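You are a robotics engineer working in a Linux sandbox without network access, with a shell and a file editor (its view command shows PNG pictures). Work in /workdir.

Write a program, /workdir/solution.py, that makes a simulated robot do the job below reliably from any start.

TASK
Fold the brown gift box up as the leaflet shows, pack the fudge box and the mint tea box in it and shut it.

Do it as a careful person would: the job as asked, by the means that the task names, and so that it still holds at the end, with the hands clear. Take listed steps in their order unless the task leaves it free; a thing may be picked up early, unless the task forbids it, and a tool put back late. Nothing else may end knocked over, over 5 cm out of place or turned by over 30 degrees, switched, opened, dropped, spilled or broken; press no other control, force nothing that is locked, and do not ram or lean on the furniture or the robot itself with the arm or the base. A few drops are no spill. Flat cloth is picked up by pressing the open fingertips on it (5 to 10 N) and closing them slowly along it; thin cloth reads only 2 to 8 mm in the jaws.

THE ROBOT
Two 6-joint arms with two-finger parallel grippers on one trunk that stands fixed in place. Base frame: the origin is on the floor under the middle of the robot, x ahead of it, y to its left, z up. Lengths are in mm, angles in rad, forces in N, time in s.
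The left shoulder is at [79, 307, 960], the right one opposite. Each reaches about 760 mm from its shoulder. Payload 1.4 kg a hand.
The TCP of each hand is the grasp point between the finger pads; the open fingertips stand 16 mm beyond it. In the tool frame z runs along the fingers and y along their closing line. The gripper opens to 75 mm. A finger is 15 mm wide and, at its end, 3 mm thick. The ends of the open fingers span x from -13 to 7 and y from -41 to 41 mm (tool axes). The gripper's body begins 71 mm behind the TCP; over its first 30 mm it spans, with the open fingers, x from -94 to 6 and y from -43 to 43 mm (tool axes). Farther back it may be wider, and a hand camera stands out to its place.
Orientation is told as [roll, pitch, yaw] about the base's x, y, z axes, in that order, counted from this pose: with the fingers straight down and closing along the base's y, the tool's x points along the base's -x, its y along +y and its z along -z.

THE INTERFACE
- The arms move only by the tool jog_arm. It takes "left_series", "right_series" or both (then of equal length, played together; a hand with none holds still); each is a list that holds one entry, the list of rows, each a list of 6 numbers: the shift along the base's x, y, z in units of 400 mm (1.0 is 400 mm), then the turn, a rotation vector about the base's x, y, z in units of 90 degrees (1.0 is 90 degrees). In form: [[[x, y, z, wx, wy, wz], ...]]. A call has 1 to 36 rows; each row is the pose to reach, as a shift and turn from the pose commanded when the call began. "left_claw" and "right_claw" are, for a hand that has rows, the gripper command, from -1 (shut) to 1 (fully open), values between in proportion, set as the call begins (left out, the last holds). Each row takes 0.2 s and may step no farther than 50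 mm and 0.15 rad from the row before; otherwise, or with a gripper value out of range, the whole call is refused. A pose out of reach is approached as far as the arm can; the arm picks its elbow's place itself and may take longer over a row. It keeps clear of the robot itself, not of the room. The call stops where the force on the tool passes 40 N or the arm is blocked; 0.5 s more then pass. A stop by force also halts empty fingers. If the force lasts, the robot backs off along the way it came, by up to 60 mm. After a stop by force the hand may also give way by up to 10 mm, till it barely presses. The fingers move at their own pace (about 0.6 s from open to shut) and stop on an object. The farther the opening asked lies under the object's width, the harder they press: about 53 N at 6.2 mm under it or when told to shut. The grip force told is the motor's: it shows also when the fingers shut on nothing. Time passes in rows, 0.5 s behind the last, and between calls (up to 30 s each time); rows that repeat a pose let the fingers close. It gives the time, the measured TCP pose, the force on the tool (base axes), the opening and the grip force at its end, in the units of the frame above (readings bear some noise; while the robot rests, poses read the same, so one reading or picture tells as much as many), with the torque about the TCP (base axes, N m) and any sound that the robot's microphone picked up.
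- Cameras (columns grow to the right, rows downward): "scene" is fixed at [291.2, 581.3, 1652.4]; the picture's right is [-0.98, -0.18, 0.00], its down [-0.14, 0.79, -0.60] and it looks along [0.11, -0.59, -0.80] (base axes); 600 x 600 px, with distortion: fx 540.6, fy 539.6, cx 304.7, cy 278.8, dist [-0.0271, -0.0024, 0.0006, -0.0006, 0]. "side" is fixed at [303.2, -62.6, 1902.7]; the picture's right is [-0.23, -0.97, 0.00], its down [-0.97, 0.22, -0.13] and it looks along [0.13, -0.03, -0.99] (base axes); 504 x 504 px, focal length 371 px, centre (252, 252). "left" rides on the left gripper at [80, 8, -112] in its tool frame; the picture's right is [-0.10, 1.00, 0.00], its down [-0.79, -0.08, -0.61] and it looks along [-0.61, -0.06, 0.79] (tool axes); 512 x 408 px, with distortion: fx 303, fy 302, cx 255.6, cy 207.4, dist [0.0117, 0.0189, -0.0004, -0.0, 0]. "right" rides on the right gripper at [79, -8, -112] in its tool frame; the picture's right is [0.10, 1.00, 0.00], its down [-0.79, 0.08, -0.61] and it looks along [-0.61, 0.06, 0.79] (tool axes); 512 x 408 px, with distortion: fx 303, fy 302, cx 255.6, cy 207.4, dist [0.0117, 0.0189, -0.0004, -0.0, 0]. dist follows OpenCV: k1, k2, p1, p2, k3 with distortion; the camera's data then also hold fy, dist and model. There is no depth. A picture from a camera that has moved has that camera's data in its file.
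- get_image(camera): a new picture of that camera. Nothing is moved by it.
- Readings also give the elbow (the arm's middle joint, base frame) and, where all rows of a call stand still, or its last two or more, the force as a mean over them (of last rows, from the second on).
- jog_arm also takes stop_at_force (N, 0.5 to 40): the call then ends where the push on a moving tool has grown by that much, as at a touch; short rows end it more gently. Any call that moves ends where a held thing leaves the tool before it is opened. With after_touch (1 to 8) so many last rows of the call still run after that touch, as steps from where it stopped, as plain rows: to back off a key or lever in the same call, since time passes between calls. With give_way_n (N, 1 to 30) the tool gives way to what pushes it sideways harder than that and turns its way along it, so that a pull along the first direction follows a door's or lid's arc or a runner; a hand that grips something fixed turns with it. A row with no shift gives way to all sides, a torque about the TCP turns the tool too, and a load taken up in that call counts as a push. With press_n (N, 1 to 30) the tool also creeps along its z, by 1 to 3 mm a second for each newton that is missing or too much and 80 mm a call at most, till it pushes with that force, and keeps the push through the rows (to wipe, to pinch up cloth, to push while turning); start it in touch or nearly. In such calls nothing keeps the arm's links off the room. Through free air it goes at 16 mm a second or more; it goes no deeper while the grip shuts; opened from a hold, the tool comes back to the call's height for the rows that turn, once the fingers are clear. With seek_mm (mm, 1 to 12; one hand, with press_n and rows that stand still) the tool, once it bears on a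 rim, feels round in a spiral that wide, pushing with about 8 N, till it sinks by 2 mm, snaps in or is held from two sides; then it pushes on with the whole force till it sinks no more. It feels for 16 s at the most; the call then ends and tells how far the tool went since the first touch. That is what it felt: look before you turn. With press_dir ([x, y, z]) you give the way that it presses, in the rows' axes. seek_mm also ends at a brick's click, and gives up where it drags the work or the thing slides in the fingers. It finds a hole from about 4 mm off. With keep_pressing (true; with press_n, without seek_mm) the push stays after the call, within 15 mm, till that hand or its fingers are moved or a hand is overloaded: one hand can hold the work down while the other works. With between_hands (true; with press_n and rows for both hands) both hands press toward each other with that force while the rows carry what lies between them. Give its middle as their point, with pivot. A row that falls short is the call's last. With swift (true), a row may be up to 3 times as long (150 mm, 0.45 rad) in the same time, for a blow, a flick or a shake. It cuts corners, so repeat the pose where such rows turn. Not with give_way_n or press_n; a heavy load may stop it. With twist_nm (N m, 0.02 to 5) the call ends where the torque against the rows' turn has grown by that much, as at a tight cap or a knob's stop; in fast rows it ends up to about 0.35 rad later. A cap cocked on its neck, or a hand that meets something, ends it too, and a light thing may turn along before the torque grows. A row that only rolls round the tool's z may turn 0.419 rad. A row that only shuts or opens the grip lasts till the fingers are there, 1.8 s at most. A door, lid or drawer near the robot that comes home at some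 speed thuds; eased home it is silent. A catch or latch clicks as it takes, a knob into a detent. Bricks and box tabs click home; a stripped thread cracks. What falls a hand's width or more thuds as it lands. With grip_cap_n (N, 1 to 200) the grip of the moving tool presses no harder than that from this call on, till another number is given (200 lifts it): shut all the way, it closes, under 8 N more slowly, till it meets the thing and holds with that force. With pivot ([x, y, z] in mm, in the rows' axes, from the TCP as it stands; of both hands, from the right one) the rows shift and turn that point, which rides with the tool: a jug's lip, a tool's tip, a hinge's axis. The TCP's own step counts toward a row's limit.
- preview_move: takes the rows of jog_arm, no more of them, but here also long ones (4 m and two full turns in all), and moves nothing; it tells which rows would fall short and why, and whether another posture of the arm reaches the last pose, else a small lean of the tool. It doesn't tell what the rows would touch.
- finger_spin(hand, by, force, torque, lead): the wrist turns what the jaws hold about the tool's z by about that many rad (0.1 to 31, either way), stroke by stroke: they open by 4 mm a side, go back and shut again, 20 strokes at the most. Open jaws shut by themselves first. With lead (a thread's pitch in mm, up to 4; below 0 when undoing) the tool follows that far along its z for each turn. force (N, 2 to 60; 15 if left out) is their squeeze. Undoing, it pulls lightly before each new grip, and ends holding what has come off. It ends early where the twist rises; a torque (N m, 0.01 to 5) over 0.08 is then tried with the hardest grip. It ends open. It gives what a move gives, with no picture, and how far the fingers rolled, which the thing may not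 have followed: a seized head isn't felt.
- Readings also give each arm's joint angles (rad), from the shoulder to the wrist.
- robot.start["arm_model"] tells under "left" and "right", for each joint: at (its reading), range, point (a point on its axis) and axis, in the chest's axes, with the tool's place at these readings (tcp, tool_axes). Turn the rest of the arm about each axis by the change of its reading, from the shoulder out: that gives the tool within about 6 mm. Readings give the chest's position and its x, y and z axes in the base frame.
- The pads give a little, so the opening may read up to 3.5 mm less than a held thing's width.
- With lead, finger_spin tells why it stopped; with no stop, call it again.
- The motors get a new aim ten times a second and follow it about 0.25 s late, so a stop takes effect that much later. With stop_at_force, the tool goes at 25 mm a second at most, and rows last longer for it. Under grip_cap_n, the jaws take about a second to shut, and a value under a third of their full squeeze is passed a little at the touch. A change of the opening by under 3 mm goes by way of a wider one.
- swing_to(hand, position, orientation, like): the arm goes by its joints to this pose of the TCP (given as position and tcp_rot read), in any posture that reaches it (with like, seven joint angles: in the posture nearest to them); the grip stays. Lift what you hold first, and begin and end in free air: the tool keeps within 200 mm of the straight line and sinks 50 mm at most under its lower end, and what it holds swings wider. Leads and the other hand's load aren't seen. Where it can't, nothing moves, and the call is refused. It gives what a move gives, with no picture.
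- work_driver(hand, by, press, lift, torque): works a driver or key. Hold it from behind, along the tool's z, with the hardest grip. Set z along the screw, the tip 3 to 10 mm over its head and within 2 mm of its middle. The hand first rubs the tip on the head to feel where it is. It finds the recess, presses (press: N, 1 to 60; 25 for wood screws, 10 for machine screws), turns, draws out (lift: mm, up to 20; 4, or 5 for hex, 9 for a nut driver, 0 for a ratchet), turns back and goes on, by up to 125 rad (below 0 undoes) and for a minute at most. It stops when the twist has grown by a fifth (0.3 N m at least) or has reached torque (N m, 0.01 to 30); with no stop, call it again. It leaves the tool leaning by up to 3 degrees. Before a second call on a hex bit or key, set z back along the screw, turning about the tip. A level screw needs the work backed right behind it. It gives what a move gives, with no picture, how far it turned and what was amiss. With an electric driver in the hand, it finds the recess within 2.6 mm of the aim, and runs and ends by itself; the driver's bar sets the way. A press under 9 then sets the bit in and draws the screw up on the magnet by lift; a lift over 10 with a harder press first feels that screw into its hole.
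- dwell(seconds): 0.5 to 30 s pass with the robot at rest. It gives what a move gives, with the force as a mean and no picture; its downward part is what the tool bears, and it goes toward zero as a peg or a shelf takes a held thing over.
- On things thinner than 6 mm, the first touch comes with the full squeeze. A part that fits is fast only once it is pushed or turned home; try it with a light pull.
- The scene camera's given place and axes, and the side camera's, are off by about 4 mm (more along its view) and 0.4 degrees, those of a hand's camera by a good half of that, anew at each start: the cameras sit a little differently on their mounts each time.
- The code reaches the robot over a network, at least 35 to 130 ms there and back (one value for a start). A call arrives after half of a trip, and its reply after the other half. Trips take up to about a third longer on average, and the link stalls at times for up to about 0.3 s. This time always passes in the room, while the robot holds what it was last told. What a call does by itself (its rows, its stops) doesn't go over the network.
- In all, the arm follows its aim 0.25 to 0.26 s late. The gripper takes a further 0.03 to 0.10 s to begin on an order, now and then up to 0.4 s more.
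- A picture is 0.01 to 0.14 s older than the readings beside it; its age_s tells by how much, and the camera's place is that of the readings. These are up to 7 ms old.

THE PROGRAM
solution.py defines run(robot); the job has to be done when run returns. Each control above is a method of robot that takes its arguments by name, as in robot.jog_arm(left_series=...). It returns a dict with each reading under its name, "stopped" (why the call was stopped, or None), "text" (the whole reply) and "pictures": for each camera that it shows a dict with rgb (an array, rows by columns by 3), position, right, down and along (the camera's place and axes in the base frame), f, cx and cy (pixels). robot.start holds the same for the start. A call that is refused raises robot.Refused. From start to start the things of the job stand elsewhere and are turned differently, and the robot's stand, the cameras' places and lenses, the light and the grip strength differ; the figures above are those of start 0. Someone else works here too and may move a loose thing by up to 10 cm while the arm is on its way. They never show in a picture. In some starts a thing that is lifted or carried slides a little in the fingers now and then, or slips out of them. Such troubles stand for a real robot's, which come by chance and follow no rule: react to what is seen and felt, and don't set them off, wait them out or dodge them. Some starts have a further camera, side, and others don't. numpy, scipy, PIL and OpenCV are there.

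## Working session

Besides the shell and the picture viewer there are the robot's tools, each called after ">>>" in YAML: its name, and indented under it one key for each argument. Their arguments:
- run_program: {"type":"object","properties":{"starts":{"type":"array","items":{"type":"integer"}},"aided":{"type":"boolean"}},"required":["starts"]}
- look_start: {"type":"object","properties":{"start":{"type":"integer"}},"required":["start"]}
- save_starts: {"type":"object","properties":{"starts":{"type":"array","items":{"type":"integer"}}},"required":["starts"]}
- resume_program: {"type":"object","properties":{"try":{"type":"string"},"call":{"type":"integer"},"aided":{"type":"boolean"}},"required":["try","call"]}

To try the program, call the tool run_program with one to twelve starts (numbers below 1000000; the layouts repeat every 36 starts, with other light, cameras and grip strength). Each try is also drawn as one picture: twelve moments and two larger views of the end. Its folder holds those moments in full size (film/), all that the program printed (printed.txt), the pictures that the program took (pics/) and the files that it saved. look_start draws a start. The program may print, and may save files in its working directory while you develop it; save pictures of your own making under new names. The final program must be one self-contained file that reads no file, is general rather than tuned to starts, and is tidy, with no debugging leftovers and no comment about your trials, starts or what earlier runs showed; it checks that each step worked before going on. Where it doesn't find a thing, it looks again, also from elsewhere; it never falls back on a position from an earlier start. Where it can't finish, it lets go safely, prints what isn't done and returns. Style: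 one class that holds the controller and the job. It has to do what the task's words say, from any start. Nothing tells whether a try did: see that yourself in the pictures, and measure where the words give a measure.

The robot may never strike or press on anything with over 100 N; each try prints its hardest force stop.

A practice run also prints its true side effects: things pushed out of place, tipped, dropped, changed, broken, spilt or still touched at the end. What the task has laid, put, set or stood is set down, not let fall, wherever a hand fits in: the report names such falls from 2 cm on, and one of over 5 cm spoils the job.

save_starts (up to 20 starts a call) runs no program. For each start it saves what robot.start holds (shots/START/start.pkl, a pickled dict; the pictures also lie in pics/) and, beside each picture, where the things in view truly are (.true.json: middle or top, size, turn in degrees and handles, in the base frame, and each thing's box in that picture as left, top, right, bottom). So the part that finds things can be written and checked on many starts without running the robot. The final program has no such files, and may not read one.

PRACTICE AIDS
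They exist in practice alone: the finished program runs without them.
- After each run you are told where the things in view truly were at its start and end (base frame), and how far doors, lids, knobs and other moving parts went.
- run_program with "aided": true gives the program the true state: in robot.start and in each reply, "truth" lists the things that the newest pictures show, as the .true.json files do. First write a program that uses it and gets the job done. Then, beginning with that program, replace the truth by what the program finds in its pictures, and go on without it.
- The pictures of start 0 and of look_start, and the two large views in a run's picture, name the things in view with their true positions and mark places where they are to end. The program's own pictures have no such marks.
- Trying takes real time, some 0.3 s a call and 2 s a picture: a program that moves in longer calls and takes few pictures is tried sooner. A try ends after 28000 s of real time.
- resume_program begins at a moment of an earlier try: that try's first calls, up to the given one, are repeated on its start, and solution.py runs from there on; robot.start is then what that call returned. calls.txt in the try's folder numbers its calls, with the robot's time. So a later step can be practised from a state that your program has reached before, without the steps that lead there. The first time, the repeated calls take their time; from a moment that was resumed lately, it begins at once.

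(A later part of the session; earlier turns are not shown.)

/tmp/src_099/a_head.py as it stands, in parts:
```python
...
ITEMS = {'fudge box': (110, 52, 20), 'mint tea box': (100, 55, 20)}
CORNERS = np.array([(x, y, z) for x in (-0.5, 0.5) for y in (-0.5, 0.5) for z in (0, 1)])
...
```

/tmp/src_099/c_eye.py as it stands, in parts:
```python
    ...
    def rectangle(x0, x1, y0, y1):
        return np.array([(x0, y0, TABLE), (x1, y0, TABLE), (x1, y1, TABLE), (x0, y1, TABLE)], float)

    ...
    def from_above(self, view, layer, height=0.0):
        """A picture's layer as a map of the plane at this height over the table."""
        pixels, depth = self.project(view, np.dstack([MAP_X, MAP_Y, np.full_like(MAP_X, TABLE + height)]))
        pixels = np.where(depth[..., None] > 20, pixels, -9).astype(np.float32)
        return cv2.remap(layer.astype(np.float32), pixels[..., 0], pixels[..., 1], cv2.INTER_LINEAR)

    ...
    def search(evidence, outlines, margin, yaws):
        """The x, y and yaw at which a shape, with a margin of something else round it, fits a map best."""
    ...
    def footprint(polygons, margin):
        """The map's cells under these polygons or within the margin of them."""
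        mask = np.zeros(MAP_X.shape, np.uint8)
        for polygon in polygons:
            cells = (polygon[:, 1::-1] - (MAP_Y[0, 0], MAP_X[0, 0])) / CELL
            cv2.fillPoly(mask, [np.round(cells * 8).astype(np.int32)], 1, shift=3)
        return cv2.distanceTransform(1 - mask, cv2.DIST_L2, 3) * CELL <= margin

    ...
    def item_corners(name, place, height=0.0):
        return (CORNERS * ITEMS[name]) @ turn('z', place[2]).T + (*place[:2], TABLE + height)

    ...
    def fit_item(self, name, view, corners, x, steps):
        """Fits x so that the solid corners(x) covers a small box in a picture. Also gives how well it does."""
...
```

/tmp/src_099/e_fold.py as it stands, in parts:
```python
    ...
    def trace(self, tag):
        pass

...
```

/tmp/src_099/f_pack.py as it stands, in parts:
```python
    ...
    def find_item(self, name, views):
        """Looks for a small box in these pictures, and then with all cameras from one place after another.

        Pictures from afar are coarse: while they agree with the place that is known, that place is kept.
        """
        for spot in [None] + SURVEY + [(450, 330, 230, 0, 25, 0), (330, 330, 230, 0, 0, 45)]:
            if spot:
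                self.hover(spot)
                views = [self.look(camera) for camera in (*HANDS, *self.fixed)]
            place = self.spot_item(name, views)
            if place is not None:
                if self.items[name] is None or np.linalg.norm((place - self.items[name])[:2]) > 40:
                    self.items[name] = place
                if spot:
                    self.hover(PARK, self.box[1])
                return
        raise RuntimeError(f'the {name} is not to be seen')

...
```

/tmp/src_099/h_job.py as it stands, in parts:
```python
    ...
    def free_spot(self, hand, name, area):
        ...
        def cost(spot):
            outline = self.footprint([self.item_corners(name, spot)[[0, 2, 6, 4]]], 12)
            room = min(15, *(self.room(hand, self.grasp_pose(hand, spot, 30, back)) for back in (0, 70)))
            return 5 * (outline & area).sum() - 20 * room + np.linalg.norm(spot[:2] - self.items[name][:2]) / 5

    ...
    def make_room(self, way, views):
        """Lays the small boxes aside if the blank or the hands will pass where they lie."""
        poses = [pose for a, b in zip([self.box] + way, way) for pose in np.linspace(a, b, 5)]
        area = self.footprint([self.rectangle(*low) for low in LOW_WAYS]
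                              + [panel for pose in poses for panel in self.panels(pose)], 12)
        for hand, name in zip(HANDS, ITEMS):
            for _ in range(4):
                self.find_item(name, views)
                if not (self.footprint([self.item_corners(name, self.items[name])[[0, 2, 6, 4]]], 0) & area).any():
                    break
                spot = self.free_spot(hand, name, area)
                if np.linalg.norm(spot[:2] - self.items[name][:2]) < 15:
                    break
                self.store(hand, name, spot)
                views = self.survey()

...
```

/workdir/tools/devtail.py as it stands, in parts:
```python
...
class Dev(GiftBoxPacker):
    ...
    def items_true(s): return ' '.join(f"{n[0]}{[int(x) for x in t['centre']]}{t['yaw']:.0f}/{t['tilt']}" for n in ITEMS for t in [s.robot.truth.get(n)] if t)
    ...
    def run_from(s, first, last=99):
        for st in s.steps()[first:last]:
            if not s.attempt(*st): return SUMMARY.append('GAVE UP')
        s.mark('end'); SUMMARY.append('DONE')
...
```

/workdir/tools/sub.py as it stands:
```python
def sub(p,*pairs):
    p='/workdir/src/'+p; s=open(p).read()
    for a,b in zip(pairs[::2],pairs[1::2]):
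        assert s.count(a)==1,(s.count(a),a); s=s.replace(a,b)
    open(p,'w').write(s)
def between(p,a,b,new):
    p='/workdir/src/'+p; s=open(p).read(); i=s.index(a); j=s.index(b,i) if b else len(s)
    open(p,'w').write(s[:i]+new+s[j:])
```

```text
truly, at the end (base frame, mm): brown gift box middle [418.0, 0.0, 741.0], turned -93.0 degrees; brown gift box right wall top middle [412.0, -100.0, 807.0], turned to 79.3 degrees (shut 90.0, open 0.0); brown gift box left wall top middle [424.0, 100.0, 807.0], turned to 79.2 degrees (shut 90.0, open 0.0); brown gift box right outer wall middle [412.0, -103.0, 774.0], turned to 89.7 degrees (shut 90.0, open 0.0); brown gift box left outer wall middle [424.0, 103.0, 774.0], turned to 89.7 degrees (shut 90.0, open 0.0); brown gift box right inner wall middle [412.0, -96.0, 776.0], turned to 99.9 degrees (shut 90.0, open 0.0); brown gift box left inner wall middle [424.0, 96.0, 776.0], turned to 100.1 degrees (shut 90.0, open 0.0); brown gift box right lid wing middle [413.0, -89.0, 780.0], turned to 96.8 degrees (shut 90.0, open 0.0); brown gift box left lid wing middle [424.0, 89.0, 780.0], turned to 96.7 degrees (shut 90.0, open 0.0); box leaflet middle [704.0, -425.0, 873.0], turned -93.0 degrees; brown gift box lid middle [418.0, 0.0, 804.0], turned to 90.9 degrees (shut 90.0, open 0.0); brown gift box front wall middle [353.0, 4.0, 774.0], turned to 87.2 degrees (shut 90.0, open 0.0); brown gift box tuck flap middle [357.0, 4.0, 773.0], turned to 88.6 degrees (shut 90.0, open 0.0); brown gift box back wall middle [481.0, -4.0, 774.0], turned to 91.2 degrees (shut 90.0, open 0.0)
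truly, parts that move: brown gift box right front ear turns from 90 (shut) to 0 (open) degrees: -0 at the start, -23.6 to 163.1 on the way, 89.6 at the end; brown gift box front wall turns from 90 (shut) to 0 (open) degrees: 0 at the start, 0 to 145 on the way, 87.2 at the end; brown gift box right outer wall turns from 90 (shut) to 0 (open) degrees: 0 at the start, -0.1 to 90.8 on the way, 89.7 at the end; brown gift box right wall top turns from 90 (shut) to 0 (open) degrees: 0 at the start, -1.1 to 81.2 on the way, 79.3 at the end; brown gift box right inner wall turns from 90 (shut) to 0 (open) degrees: 0 at the start, 0 to 131.5 on the way, 99.9 at the end; brown gift box right back ear turns from 90 (shut) to 0 (open) degrees: 0 at the start, -8.2 to 141.7 on the way, 89.6 at the end; brown gift box left front ear turns from 90 (shut) to 0 (open) degrees: -0 at the start, -23.6 to 165.9 on the way, 89.6 at the end; brown gift box back wall turns from 90 (shut) to 0 (open) degrees: -0 at the start, -0.1 to 145 on the way, 91.2 at the end
Trouble in the step "lock the left side": the side wall does not roll over.
The gift box is packed and shut.

start 127: the program ran to its end; ended at 855 s after 593 calls; force stops 2, the hardest at 40 N; side effects: none; picture: runs/100_start127/film.png
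truly, at the start (base frame, mm): brown gift box middle [413.0, -69.0, 741.0], turned -86.0 degrees; fudge box middle [620.0, 135.0, 750.0], turned 171.0 degrees; brown gift box inside top [417.0, -69.0, 743.0], turned -86.0 degrees; mint tea box middle [481.0, -456.0, 750.0], turned -113.0 degrees; brown gift box left inner wall middle [399.0, 137.0, 741.0], turned to 0.0 degrees (shut 90.0, open 0.0); brown gift box right inner wall middle [426.0, -276.0, 741.0], turned to 0.0 degrees (shut 90.0, open 0.0); brown gift box left wall top middle [401.0, 102.0, 741.0], turned to 0.0 degrees (shut 90.0, open 0.0); brown gift box right front ear middle [326.0, -204.0, 741.0], turned to -0.0 degrees (shut 90.0, open 0.0); brown gift box right wall top middle [424.0, -241.0, 741.0], turned to 0.0 degrees (shut 90.0, open 0.0); brown gift box left front ear middle [309.0, 53.0, 741.0], turned to -0.0 degrees (shut 90.0, open 0.0); brown gift box left outer wall middle [404.0, 66.0, 741.0], turned to 0.0 degrees (shut 90.0, open 0.0); brown gift box right outer wall middle [422.0, -205.0, 741.0], turned to 0.0 degrees (shut 90.0, open 0.0)
truly, at the end (base frame, mm): brown gift box middle [409.0, -4.0, 741.0], turned -92.0 degrees; brown gift box right wall top middle [405.0, -104.0, 807.0], turned to 78.5 degrees (shut 90.0, open 0.0); brown gift box left wall top middle [413.0, 96.0, 807.0], turned to 78.6 degrees (shut 90.0, open 0.0); brown gift box right outer wall middle [405.0, -107.0, 774.0], turned to 89.7 degrees (shut 90.0, open 0.0); brown gift box left outer wall middle [413.0, 99.0, 774.0], turned to 89.7 degrees (shut 90.0, open 0.0); brown gift box right front ear middle [368.0, -102.0, 774.0], turned to 89.6 degrees (shut 90.0, open 0.0); brown gift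 box right inner wall middle [405.0, -100.0, 776.0], turned to 100.8 degrees (shut 90.0, open 0.0); brown gift box left inner wall middle [413.0, 92.0, 776.0], turned to 100.7 degrees (shut 90.0, open 0.0); brown gift box left lid wing middle [413.0, 83.0, 780.0], turned to 100.4 degrees (shut 90.0, open 0.0); box leaflet middle [729.0, -432.0, 873.0], turned -93.0 degrees; brown gift box lid middle [409.0, -4.0, 804.0], turned to 90.9 degrees (shut 90.0, open 0.0); brown gift box front wall middle [343.0, -1.0, 774.0], turned to 86.9 degrees (shut 90.0, open 0.0); brown gift box tuck flap middle [348.0, -1.0, 773.0], turned to 88.6 degrees (shut 90.0, open 0.0); brown gift box back wall middle [472.0, -7.0, 774.0], turned to 91.2 degrees (shut 90.0, open 0.0)
truly, parts that move: brown gift box left inner wall turns from 90 (shut) to 0 (open) degrees: 0 at the start, 0 to 131.8 on the way, 100.7 at the end; brown gift box right inner wall turns from 90 (shut) to 0 (open) degrees: 0 at the start, 0 to 133.7 on the way, 100.8 at the end; brown gift box left wall top turns from 90 (shut) to 0 (open) degrees: 0 at the start, -1.3 to 80.2 on the way, 78.6 at the end; brown gift box right front ear turns from 90 (shut) to 0 (open) degrees: -0 at the start, -22 to 156.6 on the way, 89.6 at the end; brown gift box right wall top turns from 90 (shut) to 0 (open) degrees: 0 at the start, -0.3 to 80.3 on the way, 78.5 at the end; brown gift box left front ear turns from 90 (shut) to 0 (open) degrees: -0 at the start, -22 to 158.5 on the way, 89.6 at the end; brown gift box left outer wall turns from 90 (shut) to 0 (open) degrees: 0 at the start, -0.1 to 90.5 on the way, 89.7 at the end; brown gift box right outer wall turns from 90 (shut) to 0 (open) degrees: 0 at the start, -0.2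 to 90.8 on the way, 89.7 at the end
The gift box is packed and shut.
```

```bash
cd /workdir && d=runs/100_start123; ls $d/pics | grep png | sort -n | tail -48 | tr '\n' ' '; echo; grep -n "def fit_item" -A48 src/c_eye.py; grep -n "def spot_item" -A32 src/c_eye.py
```

```text
040_left.png 041_right.png 044_left.png 045_right.png 046_scene.png 047_side.png 049_left.png 050_right.png 051_scene.png 052_side.png 057_right.png 064_right.png 072_left.png 073_right.png 074_scene.png 075_side.png 087_left.png 088_right.png 089_scene.png 090_side.png 095_right.png 097_right.png 103_right.png 112_left.png 113_right.png 114_scene.png 115_side.png 119_right.png 128_left.png 129_right.png 130_scene.png 131_side.png 135_right.png 144_left.png 145_right.png 146_scene.png 147_side.png 151_right.png 159_left.png 160_right.png 161_scene.png 162_side.png 166_right.png 174_left.png 175_right.png 176_scene.png 177_side.png 181_right.png 
400:    def fit_item(self, name, view, corners, x, steps):
401-        """Fits x so that the solid corners(x) covers a small box in a picture. Also gives how well it does."""
402-        pixels = cv2.morphologyEx(np.uint8(view.items[name] & view.clear), cv2.MORPH_OPEN, np.ones((3, 3)))
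403-        labels = cv2.connectedComponents(cv2.dilate(pixels, np.ones((15, 15))))[1] * pixels
404-        votes = np.bincount(labels[self.cover(view, corners(x))], minlength=2)[1:]
405-        if votes.max() < 100:
406-            return x, 0.0
407-        blob = cv2.findNonZero(np.uint8(np.isin(labels, 1 + np.flatnonzero(votes > 0.1 * votes.max()))))
408-        shape = cv2.fillConvexPoly(np.zeros_like(pixels), cv2.convexHull(blob), 1) > 0
409-        known = view.clear & (shape | (view.light < 0.35))
410-        evidence = (2.0 * shape - 1) * known
411-        x = self.climb(lambda x: evidence[self.cover(view, corners(x))].sum(), x, steps, 5)
412-        model = self.cover(view, corners(x))
413-        return x, (model & shape & known).sum() / ((model | shape) & known).sum()
389:    def spot_item(self, name, views):
390-        """Where on the table a small box lies in these pictures, or None."""
391-        maps = [self.from_above(view, view.items[name] & view.clear, 15) for view in views]
392-        maps = [cv2.morphologyEx(layer, cv2.MORPH_CLOSE, np.ones((5, 5))) for layer in maps]
393-        seen = sum(self.from_above(view, view.clear, 15) for view in views)
394-        evidence = (2 * np.clip(1.5 * sum(maps) / np.maximum(seen, 0.7), 0, 1) - 1) * np.minimum(seen, 1)
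395-        evidence[~self.footprint([self.rectangle(*self.table)], 20)] = -1
396-        outline = (CORNERS * ITEMS[name])[[0, 2, 6, 4]]
397-        score, place = self.search(evidence, [outline], 3, np.arange(-90, 90, 6))
398-        return place if score > 0.4 else None
399-
400-    def fit_item(self, name, view, corners, x, steps):
401-        """Fits x so that the solid corners(x) covers a small box in a picture. Also gives how well it does."""
402-        pixels = cv2.morphologyEx(np.uint8(view.items[name] & view.clear), cv2.MORPH_OPEN, np.ones((3, 3)))
403-        labels = cv2.connectedComponents(cv2.dilate(pixels, np.ones((15, 15))))[1] * pixels
404-        votes = np.bincount(labels[self.cover(view, corners(x))], minlength=2)[1:]
405-        if votes.max() < 100:
406-            return x, 0.0
407-        blob = cv2.findNonZero(np.uint8(np.isin(labels, 1 + np.flatnonzero(votes > 0.1 * votes.max()))))
408-        shape = cv2.fillConvexPoly(np.zeros_like(pixels), cv2.convexHull(blob), 1) > 0
409-        known = view.clear & (shape | (view.light < 0.35))
410-        evidence = (2.0 * shape - 1) * known
411-        x = self.climb(lambda x: evidence[self.cover(view, corners(x))].sum(), x, steps, 5)
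412-        model = self.cover(view, corners(x))
413-        return x, (model & shape & known).sum() / ((model | shape) & known).sum()
```

```bash
cd /workdir && python3 - <<'EOF'
import cv2,numpy as np
d='runs/100_start123/pics/'
ims=[cv2.resize(cv2.imread(d+n+'.png'),(512,408)) for n in ('095_right','097_right','119_right','135_right','181_right','176_scene')]
cv2.imwrite('v/a.png',np.vstack([np.hstack(ims[:3]),np.hstack(ims[3:])]))
EOF
sed -n 1,200p tools/chk.py | head -60
```

```text
"""offline clearance checks and drawings"""
from dev import *
from scipy.spatial import cKDTree, ConvexHull
vec,tool,turn,cos,sin,unit=S.vec,S.tool,S.turn,S.cos,S.sin,S.unit
def hullpts(P,d=4):
    H=ConvexHull(P,qhull_options='QJ'); out=[]
    for t in H.simplices:
        a,b,c=P[t]; n=int(max(np.linalg.norm(b-a),np.linalg.norm(c-a),np.linalg.norm(c-b))/d)+1
        i,j=np.meshgrid(np.arange(n+1),np.arange(n+1)); m=i+j<=n
        out.append(a+np.outer(i[m]/n,b-a)+np.outer(j[m]/n,c-a))
    return np.unique(np.round(np.vstack(out)/2)*2,axis=0)
F=S.FINGER
FS=[np.r_[F*(1,0,1),F][[0,1,2,k,6,7,8,9,k+7,13]] for k in (2,)]+[np.array([(x,y*t,z) for x,t,z in ((7,12,-40),(-42,12,-40),(-66,17,-57),(-94,22,-66),(-94,22,-87),(7,22,-87)) for y in (0,1)],float)]
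FS[0]=np.array([(x,y*t,z) for x,t,z in ((7,3,0),(-8,3,0),(-42,12,-40),(7,12,-40)) for y in (0,1)],float)
FP=np.vstack([hullpts(f) for f in FS]); BODY=np.array([(x,y,z) for x in (-94,6) for y in (-43,43) for z in (-87,-112)],float); BP=hullpts(BODY,6)
def parts(g,hand,q,gap):
    tip,axes,_=g.true_pose(hand,q); _,_,axis,point=g.chain(hand,q); W=lambda P:tip+P@axes.T
    out={}
    for s,n in ((1,'f+'),(-1,'f-')):
        P=FP*(1,s,1)+(0,s*gap/2,0); far=P[:,2]<-14
        out[n]=(W(P[far]),0); out['tip'+n[1]]=(W(P[~far]),0)
    out['body']=(W(BP),0)
    wrist,cam=W(vec(-44,0,-125)),W(vec(80,0,-128))
    elbow=point[2]+55*unit(np.cross(point[3]-point[2],axis[2])*np.sign(axis[2]@np.cross(point[2]-point[1],point[3]-point[2])))
    for n,a,b,r in (('upper',point[1],point[2],42),('fore',elbow,point[3],36),('j4',point[3],point[4],36),('wrist',point[4],W(vec(-44,0,-140)),33),('stalk',wrist,cam,5),('cam',cam,cam,16),('j5',point[4]-40*axis[4],point[4]+42*axis[4],35)):
        out[n]=(np.linspace(a,b,12),r)
    return out
def polypts(P,d=3):
    n=np.cross(P[1]-P[0],P[2]-P[0]); e1=unit(P[1]-P[0]); e2=unit(np.cross(n,e1)); Q=np.c_[(P-P[0])@e1,(P-P[0])@e2].astype(np.float32)
    G=np.array([(x,y) for x in np.arange(Q[:,0].min(),Q[:,0].max(),d) for y in np.arange(Q[:,1].min(),Q[:,1].max(),d) if cv2.pointPolygonTest(Q,(float(x),float(y)),False)>=0]).reshape(-1,2)
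    return np.vstack([P[0]+np.outer(G[:,0],e1)+np.outer(G[:,1],e2),np.linspace(P,np.roll(P,-1,0),40).reshape(-1,3)])
def sh(n): return ''.join(w[0].upper() if w in S.HANDS else w[:2] for w in n.split())
LOC={}
def panelpts(g,angles):
    out={}
    for (n,pn),P in zip(S.PANELS.items(),g.panels(angles=angles)):
        O=np.c_[np.array(pn[3],float),np.zeros(len(P))]
        if n not in LOC: LOC[n]=polypts(O)
        A=np.linalg.lstsq(np.c_[O[:,:2],np.ones(len(O))],P,rcond=None)[0]
        out[n]=np.c_[LOC[n][:,:2],np.ones(len(LOC[n]))]@A
    return out
def trunk(X): return np.linalg.norm(np.clip(np.c_[X[:,0]-150,np.abs(X[:,2]-825)-15,np.abs(X[:,1])-450],0,None),axis=1).min()
FRAMES=[]
def check(g,tag,poses,angles=None,lim=6,qs=None,draw=True):
    """poses: hand -> (pose, gap)"""
    msg=[];P={};Q={}
    for h,(pose,gap) in poses.items():
        q=qs[h] if qs else g.posture(h,*pose[:2])
        if q is None: msg.append(f'{h} UNREACHABLE'); continue
        L=g.arms[h].limits; m=np.degrees(np.minimum(q-L[:,0],L[:,1]-q)); msg.append(f'{h[0]} j{m.argmin()+1}:{m.min():.0f}')
        P[h]=parts(g,h,q,gap); Q[h]=(q,gap)
    pp={n:cKDTree(x) for n,x in panelpts(g,angles).items()}
    for h,ps in P.items():
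        for n,(X,r) in ps.items():
            z=X[:,2].min()-r-740
            if z<lim and not (n[:3]=='tip' and z>-2.5): msg.append(f'{h[0]}.{n}/table {z:.0f}')
            for pn,T in pp.items():
                d=T.query(X,distance_upper_bound=r+lim+2)[0].min()-r-1.5
                if d<lim: msg.append(f'{h[0]}.{n}/{sh(pn)} {d:.0f}')
            d=trunk(X)-r
```

View /workdir/v/a.png

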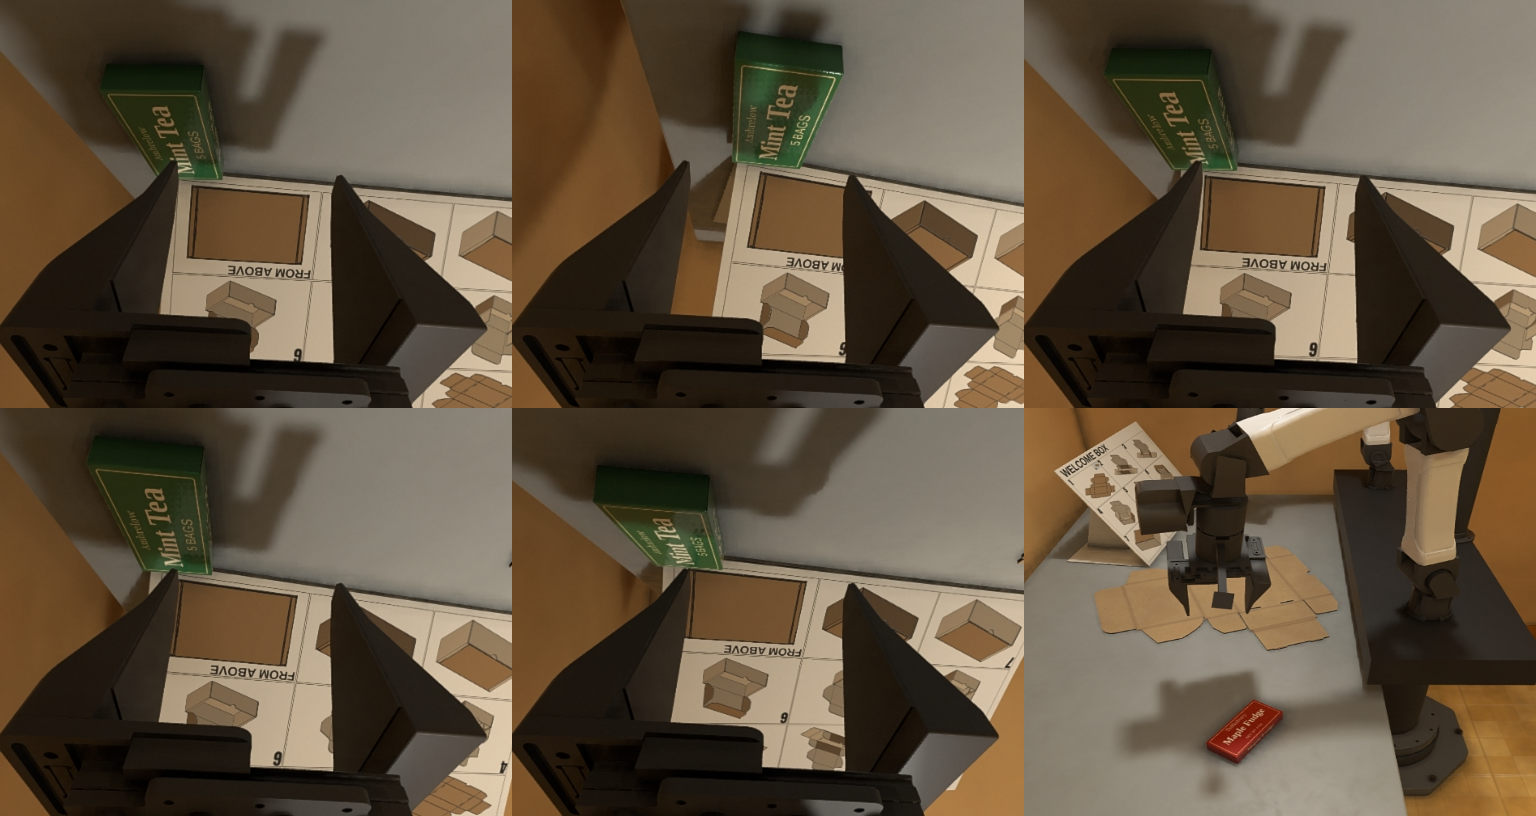

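```bash
cd /workdir && cut -c1-200 runs/100_start123/calls.txt | sed -n 50,58p; cat tools/build.py tools/devtail.py tools/dev.py exp/all.py exp/p2.py; cat /tmp/f.sh
```

```text
50 57.9 s jog_arm
51 59.5 s jog_arm
52 60.7 s jog_arm
53 64.7 s jog_arm
54 64.8 s get_image
55 66.0 s jog_arm
56 67.7 s jog_arm
57 68.9 s jog_arm
58 71.3 s jog_arm
"""build.py EXPERIMENT [RUN_DIR_PREFIX MARK]... -> solution.py (dev)"""
import sys,glob,pickle,zlib,base64,os
src=''.join(open(f).read() for f in sorted(glob.glob('/workdir/src/[a-y]_*.py')))
res={}
for run,mark in zip(sys.argv[2::2],sys.argv[3::2]):
    d=f'/workdir/runs/{run}'
    if not os.path.isdir(d): d=sorted(glob.glob(d+'*'))[0]
    m=pickle.load(open(d+'/log.pkl','rb'))['marks'][mark]
    t=pickle.loads(m[1])['reading']['time_s']
    res[t]=base64.b64encode(zlib.compress(pickle.dumps(m))).decode(); print('resume',d.split('/')[-1],'call',m[0],'t',t)
out=src+open('/workdir/tools/devtail.py').read()+f'\nRESUME = {res!r}\n'+open(f'/workdir/exp/{sys.argv[1]}.py').read()
compile(out,'s','exec'); open('/workdir/solution.py','w').write(out)

# ======== development harness
import pickle, base64, traceback, zlib
np.set_printoptions(suppress=True, precision=1, linewidth=200)
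import builtins
DEVLOG = []
def print(*a): DEVLOG.append(' '.join(map(str, a)))
class Tap:
    def __init__(s, robot, n=0):
        s.r = robot; s.Refused = robot.Refused; s.start = robot.start; s.n = n; s.log = []; s.truth = {}; s.note(robot.start); s.job = None
    def note(s, rep):
        for t in rep.get('truth') or []: s.truth[t['name'].replace('brown gift box ', '')] = t
    def __getattr__(s, name):
        def call(**kw):
            rep = getattr(s.r, name)(**kw); s.n += 1; s.note(rep)
            slim = dict(rep); slim['pictures'] = {k: {a: b for a, b in p.items() if a != 'rgb'} for k, p in (rep.get('pictures') or {}).items()}
            s.log.append((s.n, name, kw, slim, s.job.state() if name == 'get_image' else None))
            if name != 'get_image':
                extra = [l for l in rep['text'].split('\n') if l.strip() and not any(k in l for k in ('time_s', '_position', 'tcp_rot', 'ft_force', '_moment', 'finger_gap', 'gripper_force', 'joint angles', '_elbow', 'joints allow', 'chest ', 'stops so far', 'mean', 'head pan'))]
                if extra: print(f'   #{s.n} NOTE', str(extra)[:300])
            return rep
        return call
def short(n): return ''.join(w[0].upper() if w in HANDS else w[:2] for w in n.split())
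class Dev(GiftBoxPacker):
    failures = 0; load = None; marks = {}; unsure = False; clicks = 0; fine = 0; only = ''
    def state(s): return pickle.dumps({k: v for k, v in s.__dict__.items() if k not in ('robot', 'reading', 'views', 'troubles')} | {'reading': {k: v for k, v in s.reading.items() if k not in ('pictures', 'truth', 'arm_model')}})
    def mark(s, name):
        s.marks[name] = (s.robot.n, s.state(), dict(s.robot.truth)); print(f'== {name} call {s.robot.n} t={s.reading["time_s"]:.0f}', s.true())
    def true(s):
        T = s.robot.truth; b = T.get('brown gift box')
        return ' '.join(f"{short(n)}={t['now']:.{s.fine}f}" for n, t in sorted(T.items()) if 'now' in t and abs(t['now']) > 1.5 and re.search(s.only, n)) + (f" box{[int(x) for x in b['centre']]}{b['yaw'] + 90:.0f}/{b['tilt']}" if b else '')
    def say(s, tag='', hands=HANDS):
        out = []
        for h in hands:
            tip, R, _ = s.true_pose(h); t2, R2, _ = s.true_pose(h, s.arms[h].aim); m = turn('z', -s.box[2]) * vec(1, SIDE[h], 1)[:, None]
            out.append(f"{h[0].upper()}{s.place_of(h).round().astype(int)} e{(m @ (tip - t2)).round().astype(int)} a{np.degrees(np.linalg.norm(logm(R @ R2.T))):.0f} F{(m @ s.reading[h + '_ft_force']).round().astype(int)} g{s.gap(h):.1f}")
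        print(f'#{s.robot.n}', tag, ' '.join(out), '|', s.true())
    def trace(s, tag): s.say(tag, [h for h in HANDS if s.arms[h].push[2] > -10 and s.place_of(h)[1] < 290] or HANDS)
    def measure(s, *hinges, **kw):
        b = s.box.copy(); sup = GiftBoxPacker.measure(s, *hinges, **kw)
        print(f'#{s.robot.n} EST {sup:.2f} {s.box} d{s.box - b}', ' '.join(f'{short(n)}={s.angles[n]:.0f}' for n in hinges), '|', s.true()); return sup
    est = measure
    def shows(s, views, name, instead):
        v = GiftBoxPacker.shows(s, views, name, instead); t = s.robot.truth.get(name, {}).get('now')
        print(f'#{s.robot.n} SHOWS {name} {v:.2f} true {t}')
        if t is not None and (v < (0.4 if name == 'lid' else -0.45)) != (abs(t - instead) < abs(t - s.angles[name])): SUMMARY.append(f'(shows {short(name)} {v:.2f} true {t:.0f})')
        return v if t is None or not TRUTH_CHECKS else 1.0 if abs(t - instead) > abs(t - s.angles[name]) else -1.0
    def items_true(s): return ' '.join(f"{n[0]}{[int(x) for x in t['centre']]}{t['yaw']:.0f}/{t['tilt']}" for n in ITEMS for t in [s.robot.truth.get(n)] if t)
    def attempt(s, what, step, *a):
        def logged(*a):
            try: step(*a)
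            except Exception as e:
                where = '<'.join([f.name for f in traceback.extract_tb(e.__traceback__) if f.name not in ('logged', 'move', 'play')][::-1][:3])
                SUMMARY.append(f'[{s.index} #{s.robot.n} {where}: {str(e)[:90]}]'); s.say('FAIL ' + where); s.fails += 1
                if s.fails >= MAX_FAILS: raise SystemError('enough')
                raise
        s.index = [st[0] for st in s.steps()].index(what); s.mark(str(s.index)); print('   ', what, s.items_true())
        return GiftBoxPacker.attempt(s, what, logged, *a)
    fails = 0
    def run_from(s, first, last=99):
        for st in s.steps()[first:last]:
            if not s.attempt(*st): return SUMMARY.append('GAVE UP')
        s.mark('end'); SUMMARY.append('DONE')
    def snap(s, *names):
        for n in names: s.robot.get_image(camera=n) if n in HANDS or n in s.fixed else None
SUMMARY = []; VERBOSE = False; TRUTH_CHECKS = False; MAX_FAILS = 5
def run(robot):
    if RESUME:
        n, st, T = pickle.loads(zlib.decompress(base64.b64decode(RESUME[min(RESUME, key=lambda t: abs(t - robot.start['time_s']))])))
        g = Dev.__new__(Dev); g.__dict__.update(pickle.loads(st)); g.robot = Tap(robot, n); g.robot.truth = T | g.robot.truth
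    else:
        g = Dev(Tap(robot))
    g.robot.job = g; g.troubles = RuntimeError, ValueError, IndexError, cv2.error, robot.Refused
    for a in g.arms.values(): a.__dict__.setdefault('rise', 0.0); a.__dict__.setdefault('bears', np.zeros(3))
    try: experiment(g)
    except Exception as e: print(traceback.format_exc()[-700:]); g.say('died'); SUMMARY.append('DIED ' + repr(e)[:80])
    finally:
        open('dev.txt', 'w').write('\n'.join(DEVLOG)); builtins.print('\n'.join(DEVLOG) if VERBOSE else ' '.join(SUMMARY))
        pickle.dump(dict(log=g.robot.log, marks=g.marks, end=g.state()), open('log.pkl', 'wb'))
"""offline helpers: load the class from src, fake robots"""
import sys,glob,pickle,types,numpy as np,cv2
sys.path.insert(0,'/workdir/tools')
from common import truth,boxpose,start
np.set_printoptions(suppress=True,precision=1,linewidth=200)
def source(): return ''.join(open(f).read() for f in sorted(glob.glob('/workdir/src/[a-y]_*.py')))
S=types.ModuleType('sol'); exec(compile(source(),'sol','exec'),S.__dict__)
class Still:
    Refused=KeyError
    def __init__(s,st): s.start=st
    def get_image(s,camera): return {'pictures':{camera:s.start['pictures'][camera]}}
def sheet(ims,cols,w=None,path='/workdir/v/a.png'):
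    w=w or ims[0].shape[1]; h=int(w*ims[0].shape[0]/ims[0].shape[1])
    ims=[cv2.resize(i if i.ndim==3 else cv2.cvtColor(i,cv2.COLOR_GRAY2BGR),(w,h),interpolation=cv2.INTER_AREA) for i in ims]
    while len(ims)%cols: ims.append(ims[0]*0)
    cv2.imwrite(path,np.vstack([np.hstack(ims[i:i+cols]) for i in range(0,len(ims),cols)]))
def cardim(v,rgb):
    im=rgb[...,::-1].astype(float)*.6; im[...,2]+=np.clip(v.card,0,1)*90; im[...,0]+=np.clip(-v.card,0,1)*90; im[~v.clear]+=(0,60,0)
    return im.clip(0,255).astype(np.uint8)
class Dry:
    Refused=KeyError
    """a robot that goes exactly where the program aims"""
    def __init__(s,st): s.start=st; s.job=None; s.rows=0
    def jog_arm(s,**kw):
        g=s.job; r=dict(g.reading); r['stopped']=None; r['text']=''; s.rows+=len(kw['left_series'][0])+2.5
        for h in S.HANDS:
            q=np.zeros(7); q[S.JOINTS]=g.arms[h].aim+g.arms[h].lag; r[h+'_joint angles']=q
            if h+'_claw' in kw: r[h+'_finger_gap']=(kw[h+'_claw']+1)*37.5
        return r
    def preview_move(s,**kw): return {'text':''}
    def dwell(s,seconds): s.rows+=seconds*5; return s.job.reading
def dry(s=0):
    r=Dry(start(s)); g=S.GiftBoxPacker(r); r.job=g; return g
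def rundir(p): return sorted(glob.glob(f'/workdir/runs/{p}*'))[0]
def loadlog(p):
    d=rundir(p); L=pickle.load(open(d+'/log.pkl','rb'))
    fs=sorted((f for f in glob.glob(d+'/pics/*.png') if '/000_' not in f),key=lambda f:int(f.split('/')[-1].split('_')[0]))
    ent=[e for e in L['log'] if e[1]=='get_image']; fs=fs[len(fs)-len(ent):]
    for e,f in zip(ent,fs):
        assert e[2]['camera'] in f.split('/')[-1]; e[3]['file']=f
    return L
def withrgb(e):
    rep=dict(e[3]); n=e[2]['camera']; rep['pictures']={n:dict(rep['pictures'][n],rgb=cv2.imread(rep['file'])[...,::-1].copy())}; return rep
class Replay:
    def __init__(s,p):
        s.L=loadlog(p); s.i=0; s.start=start(int(rundir(p).split('start')[-1].split('_')[0])); s.rgb={}
    def __getattr__(s,name):
        def call(**kw):
            e=s.L['log'][s.i]; s.i+=1; assert e[1]==name,(e[1],name)
            if name!='get_image': return e[3]
            rep=withrgb(e); s.rgb[kw['camera']]=rep['pictures'][kw['camera']]['rgb']; return rep
        return call
def revive(state,rep=None):
    g=S.GiftBoxPacker.__new__(S.GiftBoxPacker); g.__dict__.update(pickle.loads(state))
    if rep: g.robot=types.SimpleNamespace(get_image=lambda camera:rep)
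    return g
def viewof(e):
    rep=withrgb(e); g=revive(e[4],rep); v=g.look(e[2]['camera']); v.rgb=rep['pictures'][v.name]['rgb']; v.n=e[0]; return g,v
def overlay(g,v,polys,im=None,col=(255,255,0)):
    im=v.rgb[...,::-1].copy() if im is None else im
    for P in polys:
        q,d=g.project(v,P)
        if d.min()>10: cv2.polylines(im,[np.round(q*8).astype(np.int32)],True,col,1,cv2.LINE_AA,3)
    return im
def experiment(g):
    g.run_from(0)
def experiment(g):
    g.hover(PARK); hand = 'right'; out = []
    for o, a, y in [(o, a, y) for o, a in ((0, 0), (0, -15), (0, -30), (0, -45), (-25, -25), (25, -25)) for y in (-90, -45, 0, 45, 90)]:
        res = []
        for Y in (230, 300, 370, 440):
            for Z in (20, 45):
                rows = []; xs = np.arange(300, 140, -10.)
                for x in xs:
                    q = g.posture(hand, *g.touch(hand, vec(x, Y, Z), tool(o, a, y), DOWN, box=np.zeros(3))[:2])
                    if q is None: break
                    tip, axes = g.chain(hand, q)[:2]; rows.append(g.row(hand, tip - 16 * axes[:, 2], axes))
                if not rows: res.append(' --- '); continue
                t = g.robot.r.preview_move(right_series=[rows])['text']; m = re.search(r'row (\d+)', t) if 'short' in t else None
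                n = int(m[1]) - 1 if m else len(rows)
                res.append(f"{310 - 10 * n}{'b' if m else 'j'} ")
        print(o, a, y, ''.join(res))
#!/bin/bash
# f.sh RUN FROM TO : a step's log without the finished hinges
W=400 /workdir/tools/log.sh $1 | sed -n "/^== $2 /,/^== $3 /p" | sed -E 's/[LR](baea|frea|inwa|ouwa|wato)=[0-9-]+ //g' | cut -c1-${W:-200}
```

```bash
cd /workdir && python3 - <<'EOF'
import cv2,numpy as np
d='runs/100_start123/pics/'
ims=[cv2.resize(cv2.imread(d+n+'.png'),(400,320)) for n in ('057_right','064_right','073_right','075_side','088_right','090_side','103_right','115_side')]
cv2.imwrite('v/a.png',np.vstack([np.hstack(ims[:4]),np.hstack(ims[4:])]))
EOF
grep -n "def climb" -A22 src/c_eye.py; grep -n "def clear_of_arms" -A28 src/c_eye.py; grep -n "def search" -A26 src/c_eye.py
```

```text
129:    def climb(score, x, steps, rounds=4):
130-        """Pattern search for the best score, with steps that halve."""
131-        best = score(x)
132-        for steps in (np.diag(steps) / 2 ** k for k in range(rounds)):
133-            for _ in range(12):
134-                before = best
135-                for step in np.r_[steps, -steps]:
136-                    value = score(x + step)
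137-                    if value > best:
138-                        best, x = value, x + step
139-                if best == before:
140-                    break
141-        return x
142-
143-    def find_edges(self, view, polygons, reach):
144-        """Points along the polygons' outline, and how far off the edge of card lies from each."""
145-        corners = np.vstack(polygons)
146-        offsets = np.cumsum([0] + [len(polygon) for polygon in polygons])
147-        following = np.concatenate([np.roll(np.arange(a, b), -1) for a, b in zip(offsets, offsets[1:])])
148-        counts = (np.linalg.norm(corners[following] - corners, axis=1) // 6).astype(int)
149-        first = np.repeat(np.arange(len(corners)), counts)
150-        share = np.concatenate([(np.arange(n) + 0.5) / n for n in counts if n])[:, None]
151-        blend = np.zeros((len(first), len(corners)))
78:    def clear_of_arms(self, view, shape):
79-        """The pixels that the robot's trunk, arms and fingers leave free."""
80-        mask = np.zeros(shape, np.uint8)
81-        trunk = np.array([(x, y, z) for x in (-120, 25, 152) for y in range(-450, 451, 60) for z in TRUNK])
82-        self.cover(view, trunk, mask)
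83-        for hand in HANDS:
84-            tip, axes, _ = self.true_pose(hand)
85-            _, _, axis, point = self.chain(hand, self.joints(hand))
86-            solids = [np.r_[FINGER * (1, 0, 1), FINGER][[0, 1, 2, k, 6, 7, 8, 9, k + 7, 13]] * (1, s, 1)
87-                      + (0, s * self.gap(hand) / 2, 0) for s in (1, -1) for k in (2, 3, 4, 5)]
88-            solids.append(np.array([(x, y, z) for x in (-94, 6) for y in (-46, 46) for z in (-85, -115)]))
89-            for solid in solids:
90-                self.cover(view, tip + solid @ axes.T, mask)
91-            if hand == view.name:
92-                continue
93-            wrist, camera = tip + axes @ vec(-44, 0, -125), tip + axes @ vec(80, 0, -128)
94-            elbow = point[2] + 55 * unit(np.cross(point[3] - point[2], axis[2]) * np.sign(axis[2] @ np.cross(
95-                point[2] - point[1], point[3] - point[2])))
96-            for start, end, radius in ((point[0], point[1], 60), (point[1], point[2], 48), (point[2], elbow, 52),
97-                                       (elbow, point[3], 42), (point[3], wrist, 42), (wrist, camera, 12),
98-                                       (camera, camera, 26), (point[4], point[4] + 40 * SIDE[hand] * axis[4], 42)):
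99-                for pixel, depth in zip(*self.project(view, np.linspace(start, end, 10))):
100-                    if depth > radius:
101-                        cv2.circle(mask, tuple(map(int, pixel)), int(view.focal[0] * radius / depth), 1, -1)
102-        return cv2.dilate(mask, np.ones((11, 11) if view.name in HANDS else (5, 5))) == 0
103-
104-    def from_above(self, view, layer, height=0.0):
105-        """A picture's layer as a map of the plane at this height over the table."""
106-        pixels, depth = self.project(view, np.dstack([MAP_X, MAP_Y, np.full_like(MAP_X, TABLE + height)]))
111:    def search(evidence, outlines, margin, yaws):
112-        """The x, y and yaw at which a shape, with a margin of something else round it, fits a map best."""
113-        half = int(max(np.abs(outline).max() for outline in outlines) * 1.1 / CELL) + margin + 2
114-        best = -np.inf, None
115-        for yaw in yaws:
116-            inside = np.zeros((2 * half + 1,) * 2, np.uint8)
117-            for outline in outlines:
118-                cells = (outline[:, :2] @ turn('z', yaw)[:2, :2].T)[:, ::-1] / CELL + half
119-                cv2.fillPoly(inside, [np.round(cells * 8).astype(np.int32)], 1, shift=3)
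120-            around = cv2.dilate(inside, np.ones((2 * margin + 1,) * 2)) - inside
121-            kernel = (inside / inside.sum() - around / max(around.sum(), 1)).astype(np.float32) / 2
122-            score = cv2.filter2D(evidence.astype(np.float32), -1, kernel, borderType=cv2.BORDER_CONSTANT)
123-            cell = np.unravel_index(score.argmax(), score.shape)
124-            if score[cell] > best[0]:
125-                best = score[cell], vec(MAP_X[cell], MAP_Y[cell], yaw)
126-        return best
127-
128-    @staticmethod
129-    def climb(score, x, steps, rounds=4):
130-        """Pattern search for the best score, with steps that halve."""
131-        best = score(x)
132-        for steps in (np.diag(steps) / 2 ** k for k in range(rounds)):
133-            for _ in range(12):
134-                before = best
135-                for step in np.r_[steps, -steps]:
136-                    value = score(x + step)
137-                    if value > best:
```

View /workdir/v/a.png

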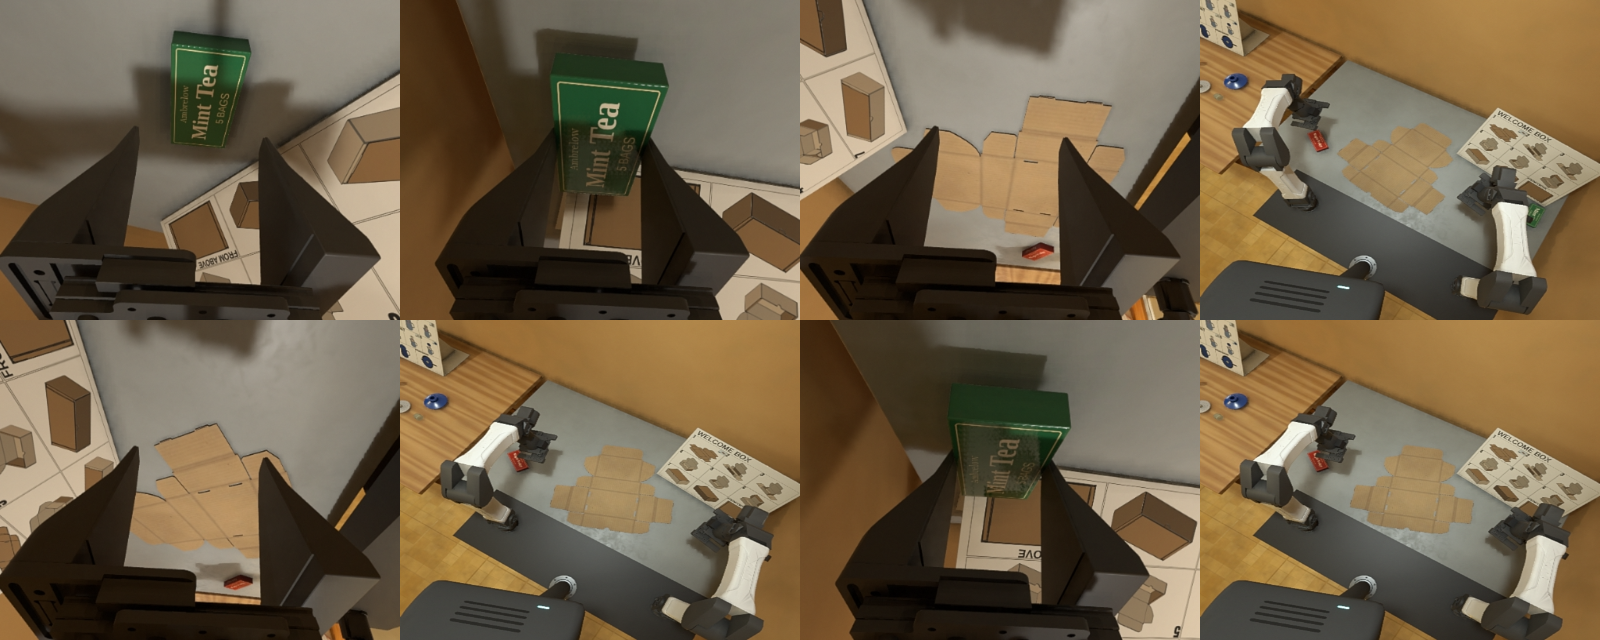

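```bash
cd /workdir && python3 - <<'EOF'
import sys; sys.path.insert(0,'/workdir/tools')
from sub import *
between('c_eye.py','    def spot_item(self','    def fit_item(self','''    def item_map(self, name, views):
        """A map of the table: 1 where these pictures show a small box, -1 where they do not, 0 where it is hidden."""
        maps = [self.from_above(view, view.items[name] & view.clear, 15) for view in views]
        maps = [cv2.morphologyEx(layer, cv2.MORPH_CLOSE, np.ones((5, 5))) for layer in maps]
        seen = sum(self.from_above(view, view.clear, 15) for view in views)
        evidence = (2 * np.clip(1.5 * sum(maps) / np.maximum(seen, 0.7), 0, 1) - 1) * np.minimum(seen, 1)
        evidence[~self.footprint([self.rectangle(*self.table)], 20)] = -1
        return evidence

    def item_footprint(self, name, place, margin=0):
        return self.footprint([self.item_corners(name, place)[[0, 2, 6, 4]]], margin)

    def spot_item(self, name, views, known=None):
        """Where on the table a small box lies in these pictures, or None.

        Pictures from afar are coarse: a place that is known is kept unless they speak clearly for another.
        """
        def support(place):
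            return evidence[self.item_footprint(name, place)].mean()

        evidence = self.item_map(name, views)
        score, place = self.search(evidence, [(CORNERS * ITEMS[name])[[0, 2, 6, 4]]], 3, np.arange(-90, 90, 6))
        self.trace(f'SPOT {name} {place} score {score:.2f} sup {support(place):.2f} known {known} {support(known) if known is not None else 9:.2f} T {self.items_true()}')
        if score < 0.4 or support(place) < 0.12:
            return None
        if known is not None and (np.linalg.norm((place - known)[:2]) < 40 or support(place) < support(known) + 0.4):
            return known
        return place

''')
sub('f_pack.py','''        """Looks for a small box in these pictures, and then with all cameras from one place after another.

        Pictures from afar are coarse: while they agree with the place that is known, that place is kept.
        """
''','''        """Looks for a small box in these pictures, and then with all cameras from one place after another."""
''','''            place = self.spot_item(name, views)
            if place is not None:
                if self.items[name] is None or np.linalg.norm((place - self.items[name])[:2]) > 40:
                    self.items[name] = place
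''','''            place = self.spot_item(name, views, self.items[name])
            if place is not None:
                self.items[name] = place
''','''            outline = self.footprint([self.item_corners(name, spot)[[0, 2, 6, 4]]], 12)
''','''            outline = self.item_footprint(name, spot, 12)
''')
sub('h_job.py','''(self.footprint([self.item_corners(name, self.items[name])[[0, 2, 6, 4]]], 0) & area)''','''(self.item_footprint(name, self.items[name]) & area)''')
EOF
grep -n "spot_item\|find_item" src/*.py; cat src/d_prep.py | head -50
cat > exp/s2.py <<'EOF'
def experiment(g):
    g.run_from(0, 2)
EOF
python3 tools/build.py s2
```

```text
src/c_eye.py:401:    def spot_item(self, name, views, known=None):
src/f_pack.py:43:    def find_item(self, name, views):
src/f_pack.py:52:            place = self.spot_item(name, views)
src/f_pack.py:80:                self.items[name] = self.spot_item(name, [view])
src/f_pack.py:196:        place = self.spot_item(name, [view])
src/h_job.py:81:                self.find_item(name, views)
src/h_job.py:165:            self.find_item(name, self.survey())

    # ------------------------------------------------------------------ getting ready

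    def hover(self, place, y=0.0):
        """Both hands, open, to this place of the left hand and to its mirror image."""
        self.swing({hand: self.at(hand, place[:3], tool(*place[3:]), box=(0, y, 0)) for hand in HANDS},
                   dict.fromkeys(HANDS, OPEN))

    def park(self, *hands):
        """Takes hands, by way of a height over the walls, to where they are clear of the box and see it."""
        ways = {}
        for hand in hands or HANDS:
            tip, axes, _ = self.true_pose(hand, self.arms[hand].aim)
            goal = self.at(hand, PARK[:3], tool(*PARK[3:]), box=(0, self.box[1], 0))
            raised = np.maximum(tip, (0, -np.inf, TABLE + 100))
            ways[hand] = [(tip, axes, np.zeros(3)), (raised, axes, np.zeros(3)), goal]
        self.move(ways, step=40)

    def calibrate(self):
        """Finds the flat blank and learns from it where the cameras and the fingertips truly are."""
        def look_from(place):
            self.hover(place)
            return [self.look(name) for name in (*HANDS, *self.fixed)]

        for arm in self.arms.values():
            arm.errors, arm.doubt, arm.camera_shift = np.zeros(len(HIDDEN)), np.diag(HIDDEN ** 2.0), np.zeros(3)
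        for place in SURVEY:
            views = look_from(place)
            if self.find_blank(views) > 0.55:
                break
        else:
            raise RuntimeError('the blank is not to be seen')
        self.align_fixed(views[2:])
        good, sightings = {hand: [] for hand in HANDS}, {hand: [] for hand in HANDS}
        for spot in CALIBRATION:
            self.hover(spot, 0.6 * self.box[1])
            for view in map(self.look, HANDS):
                if self.learn_errors(view, sightings[view.name]):
                    good[view.name].append(view)
        self.trace(f'good {[len(seen) for seen in good.values()]}')
        before, views = self.box, look_from(place)
        self.find_blank(views)
        if np.abs(self.box - before).max() > 6 or min(map(len, good.values())) < 5:
            raise RuntimeError('the pictures of the blank do not agree')
        for hand in HANDS:
            self.learn_fingertips(hand, good[hand])
        self.map_room(views + good['left'][2:] + good['right'][2:])Traceback (most recent call last):
  File "<stdin>", line 33, in <module>
  File "/workdir/tools/sub.py", line 4, in sub
    assert s.count(a)==1,(s.count(a),a); s=s.replace(a,b)
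           ^^^^^^^^^^^^^
AssertionError: (0, '            outline = self.footprint([self.item_corners(name, spot)[[0, 2, 6, 4]]], 12)\n')
```

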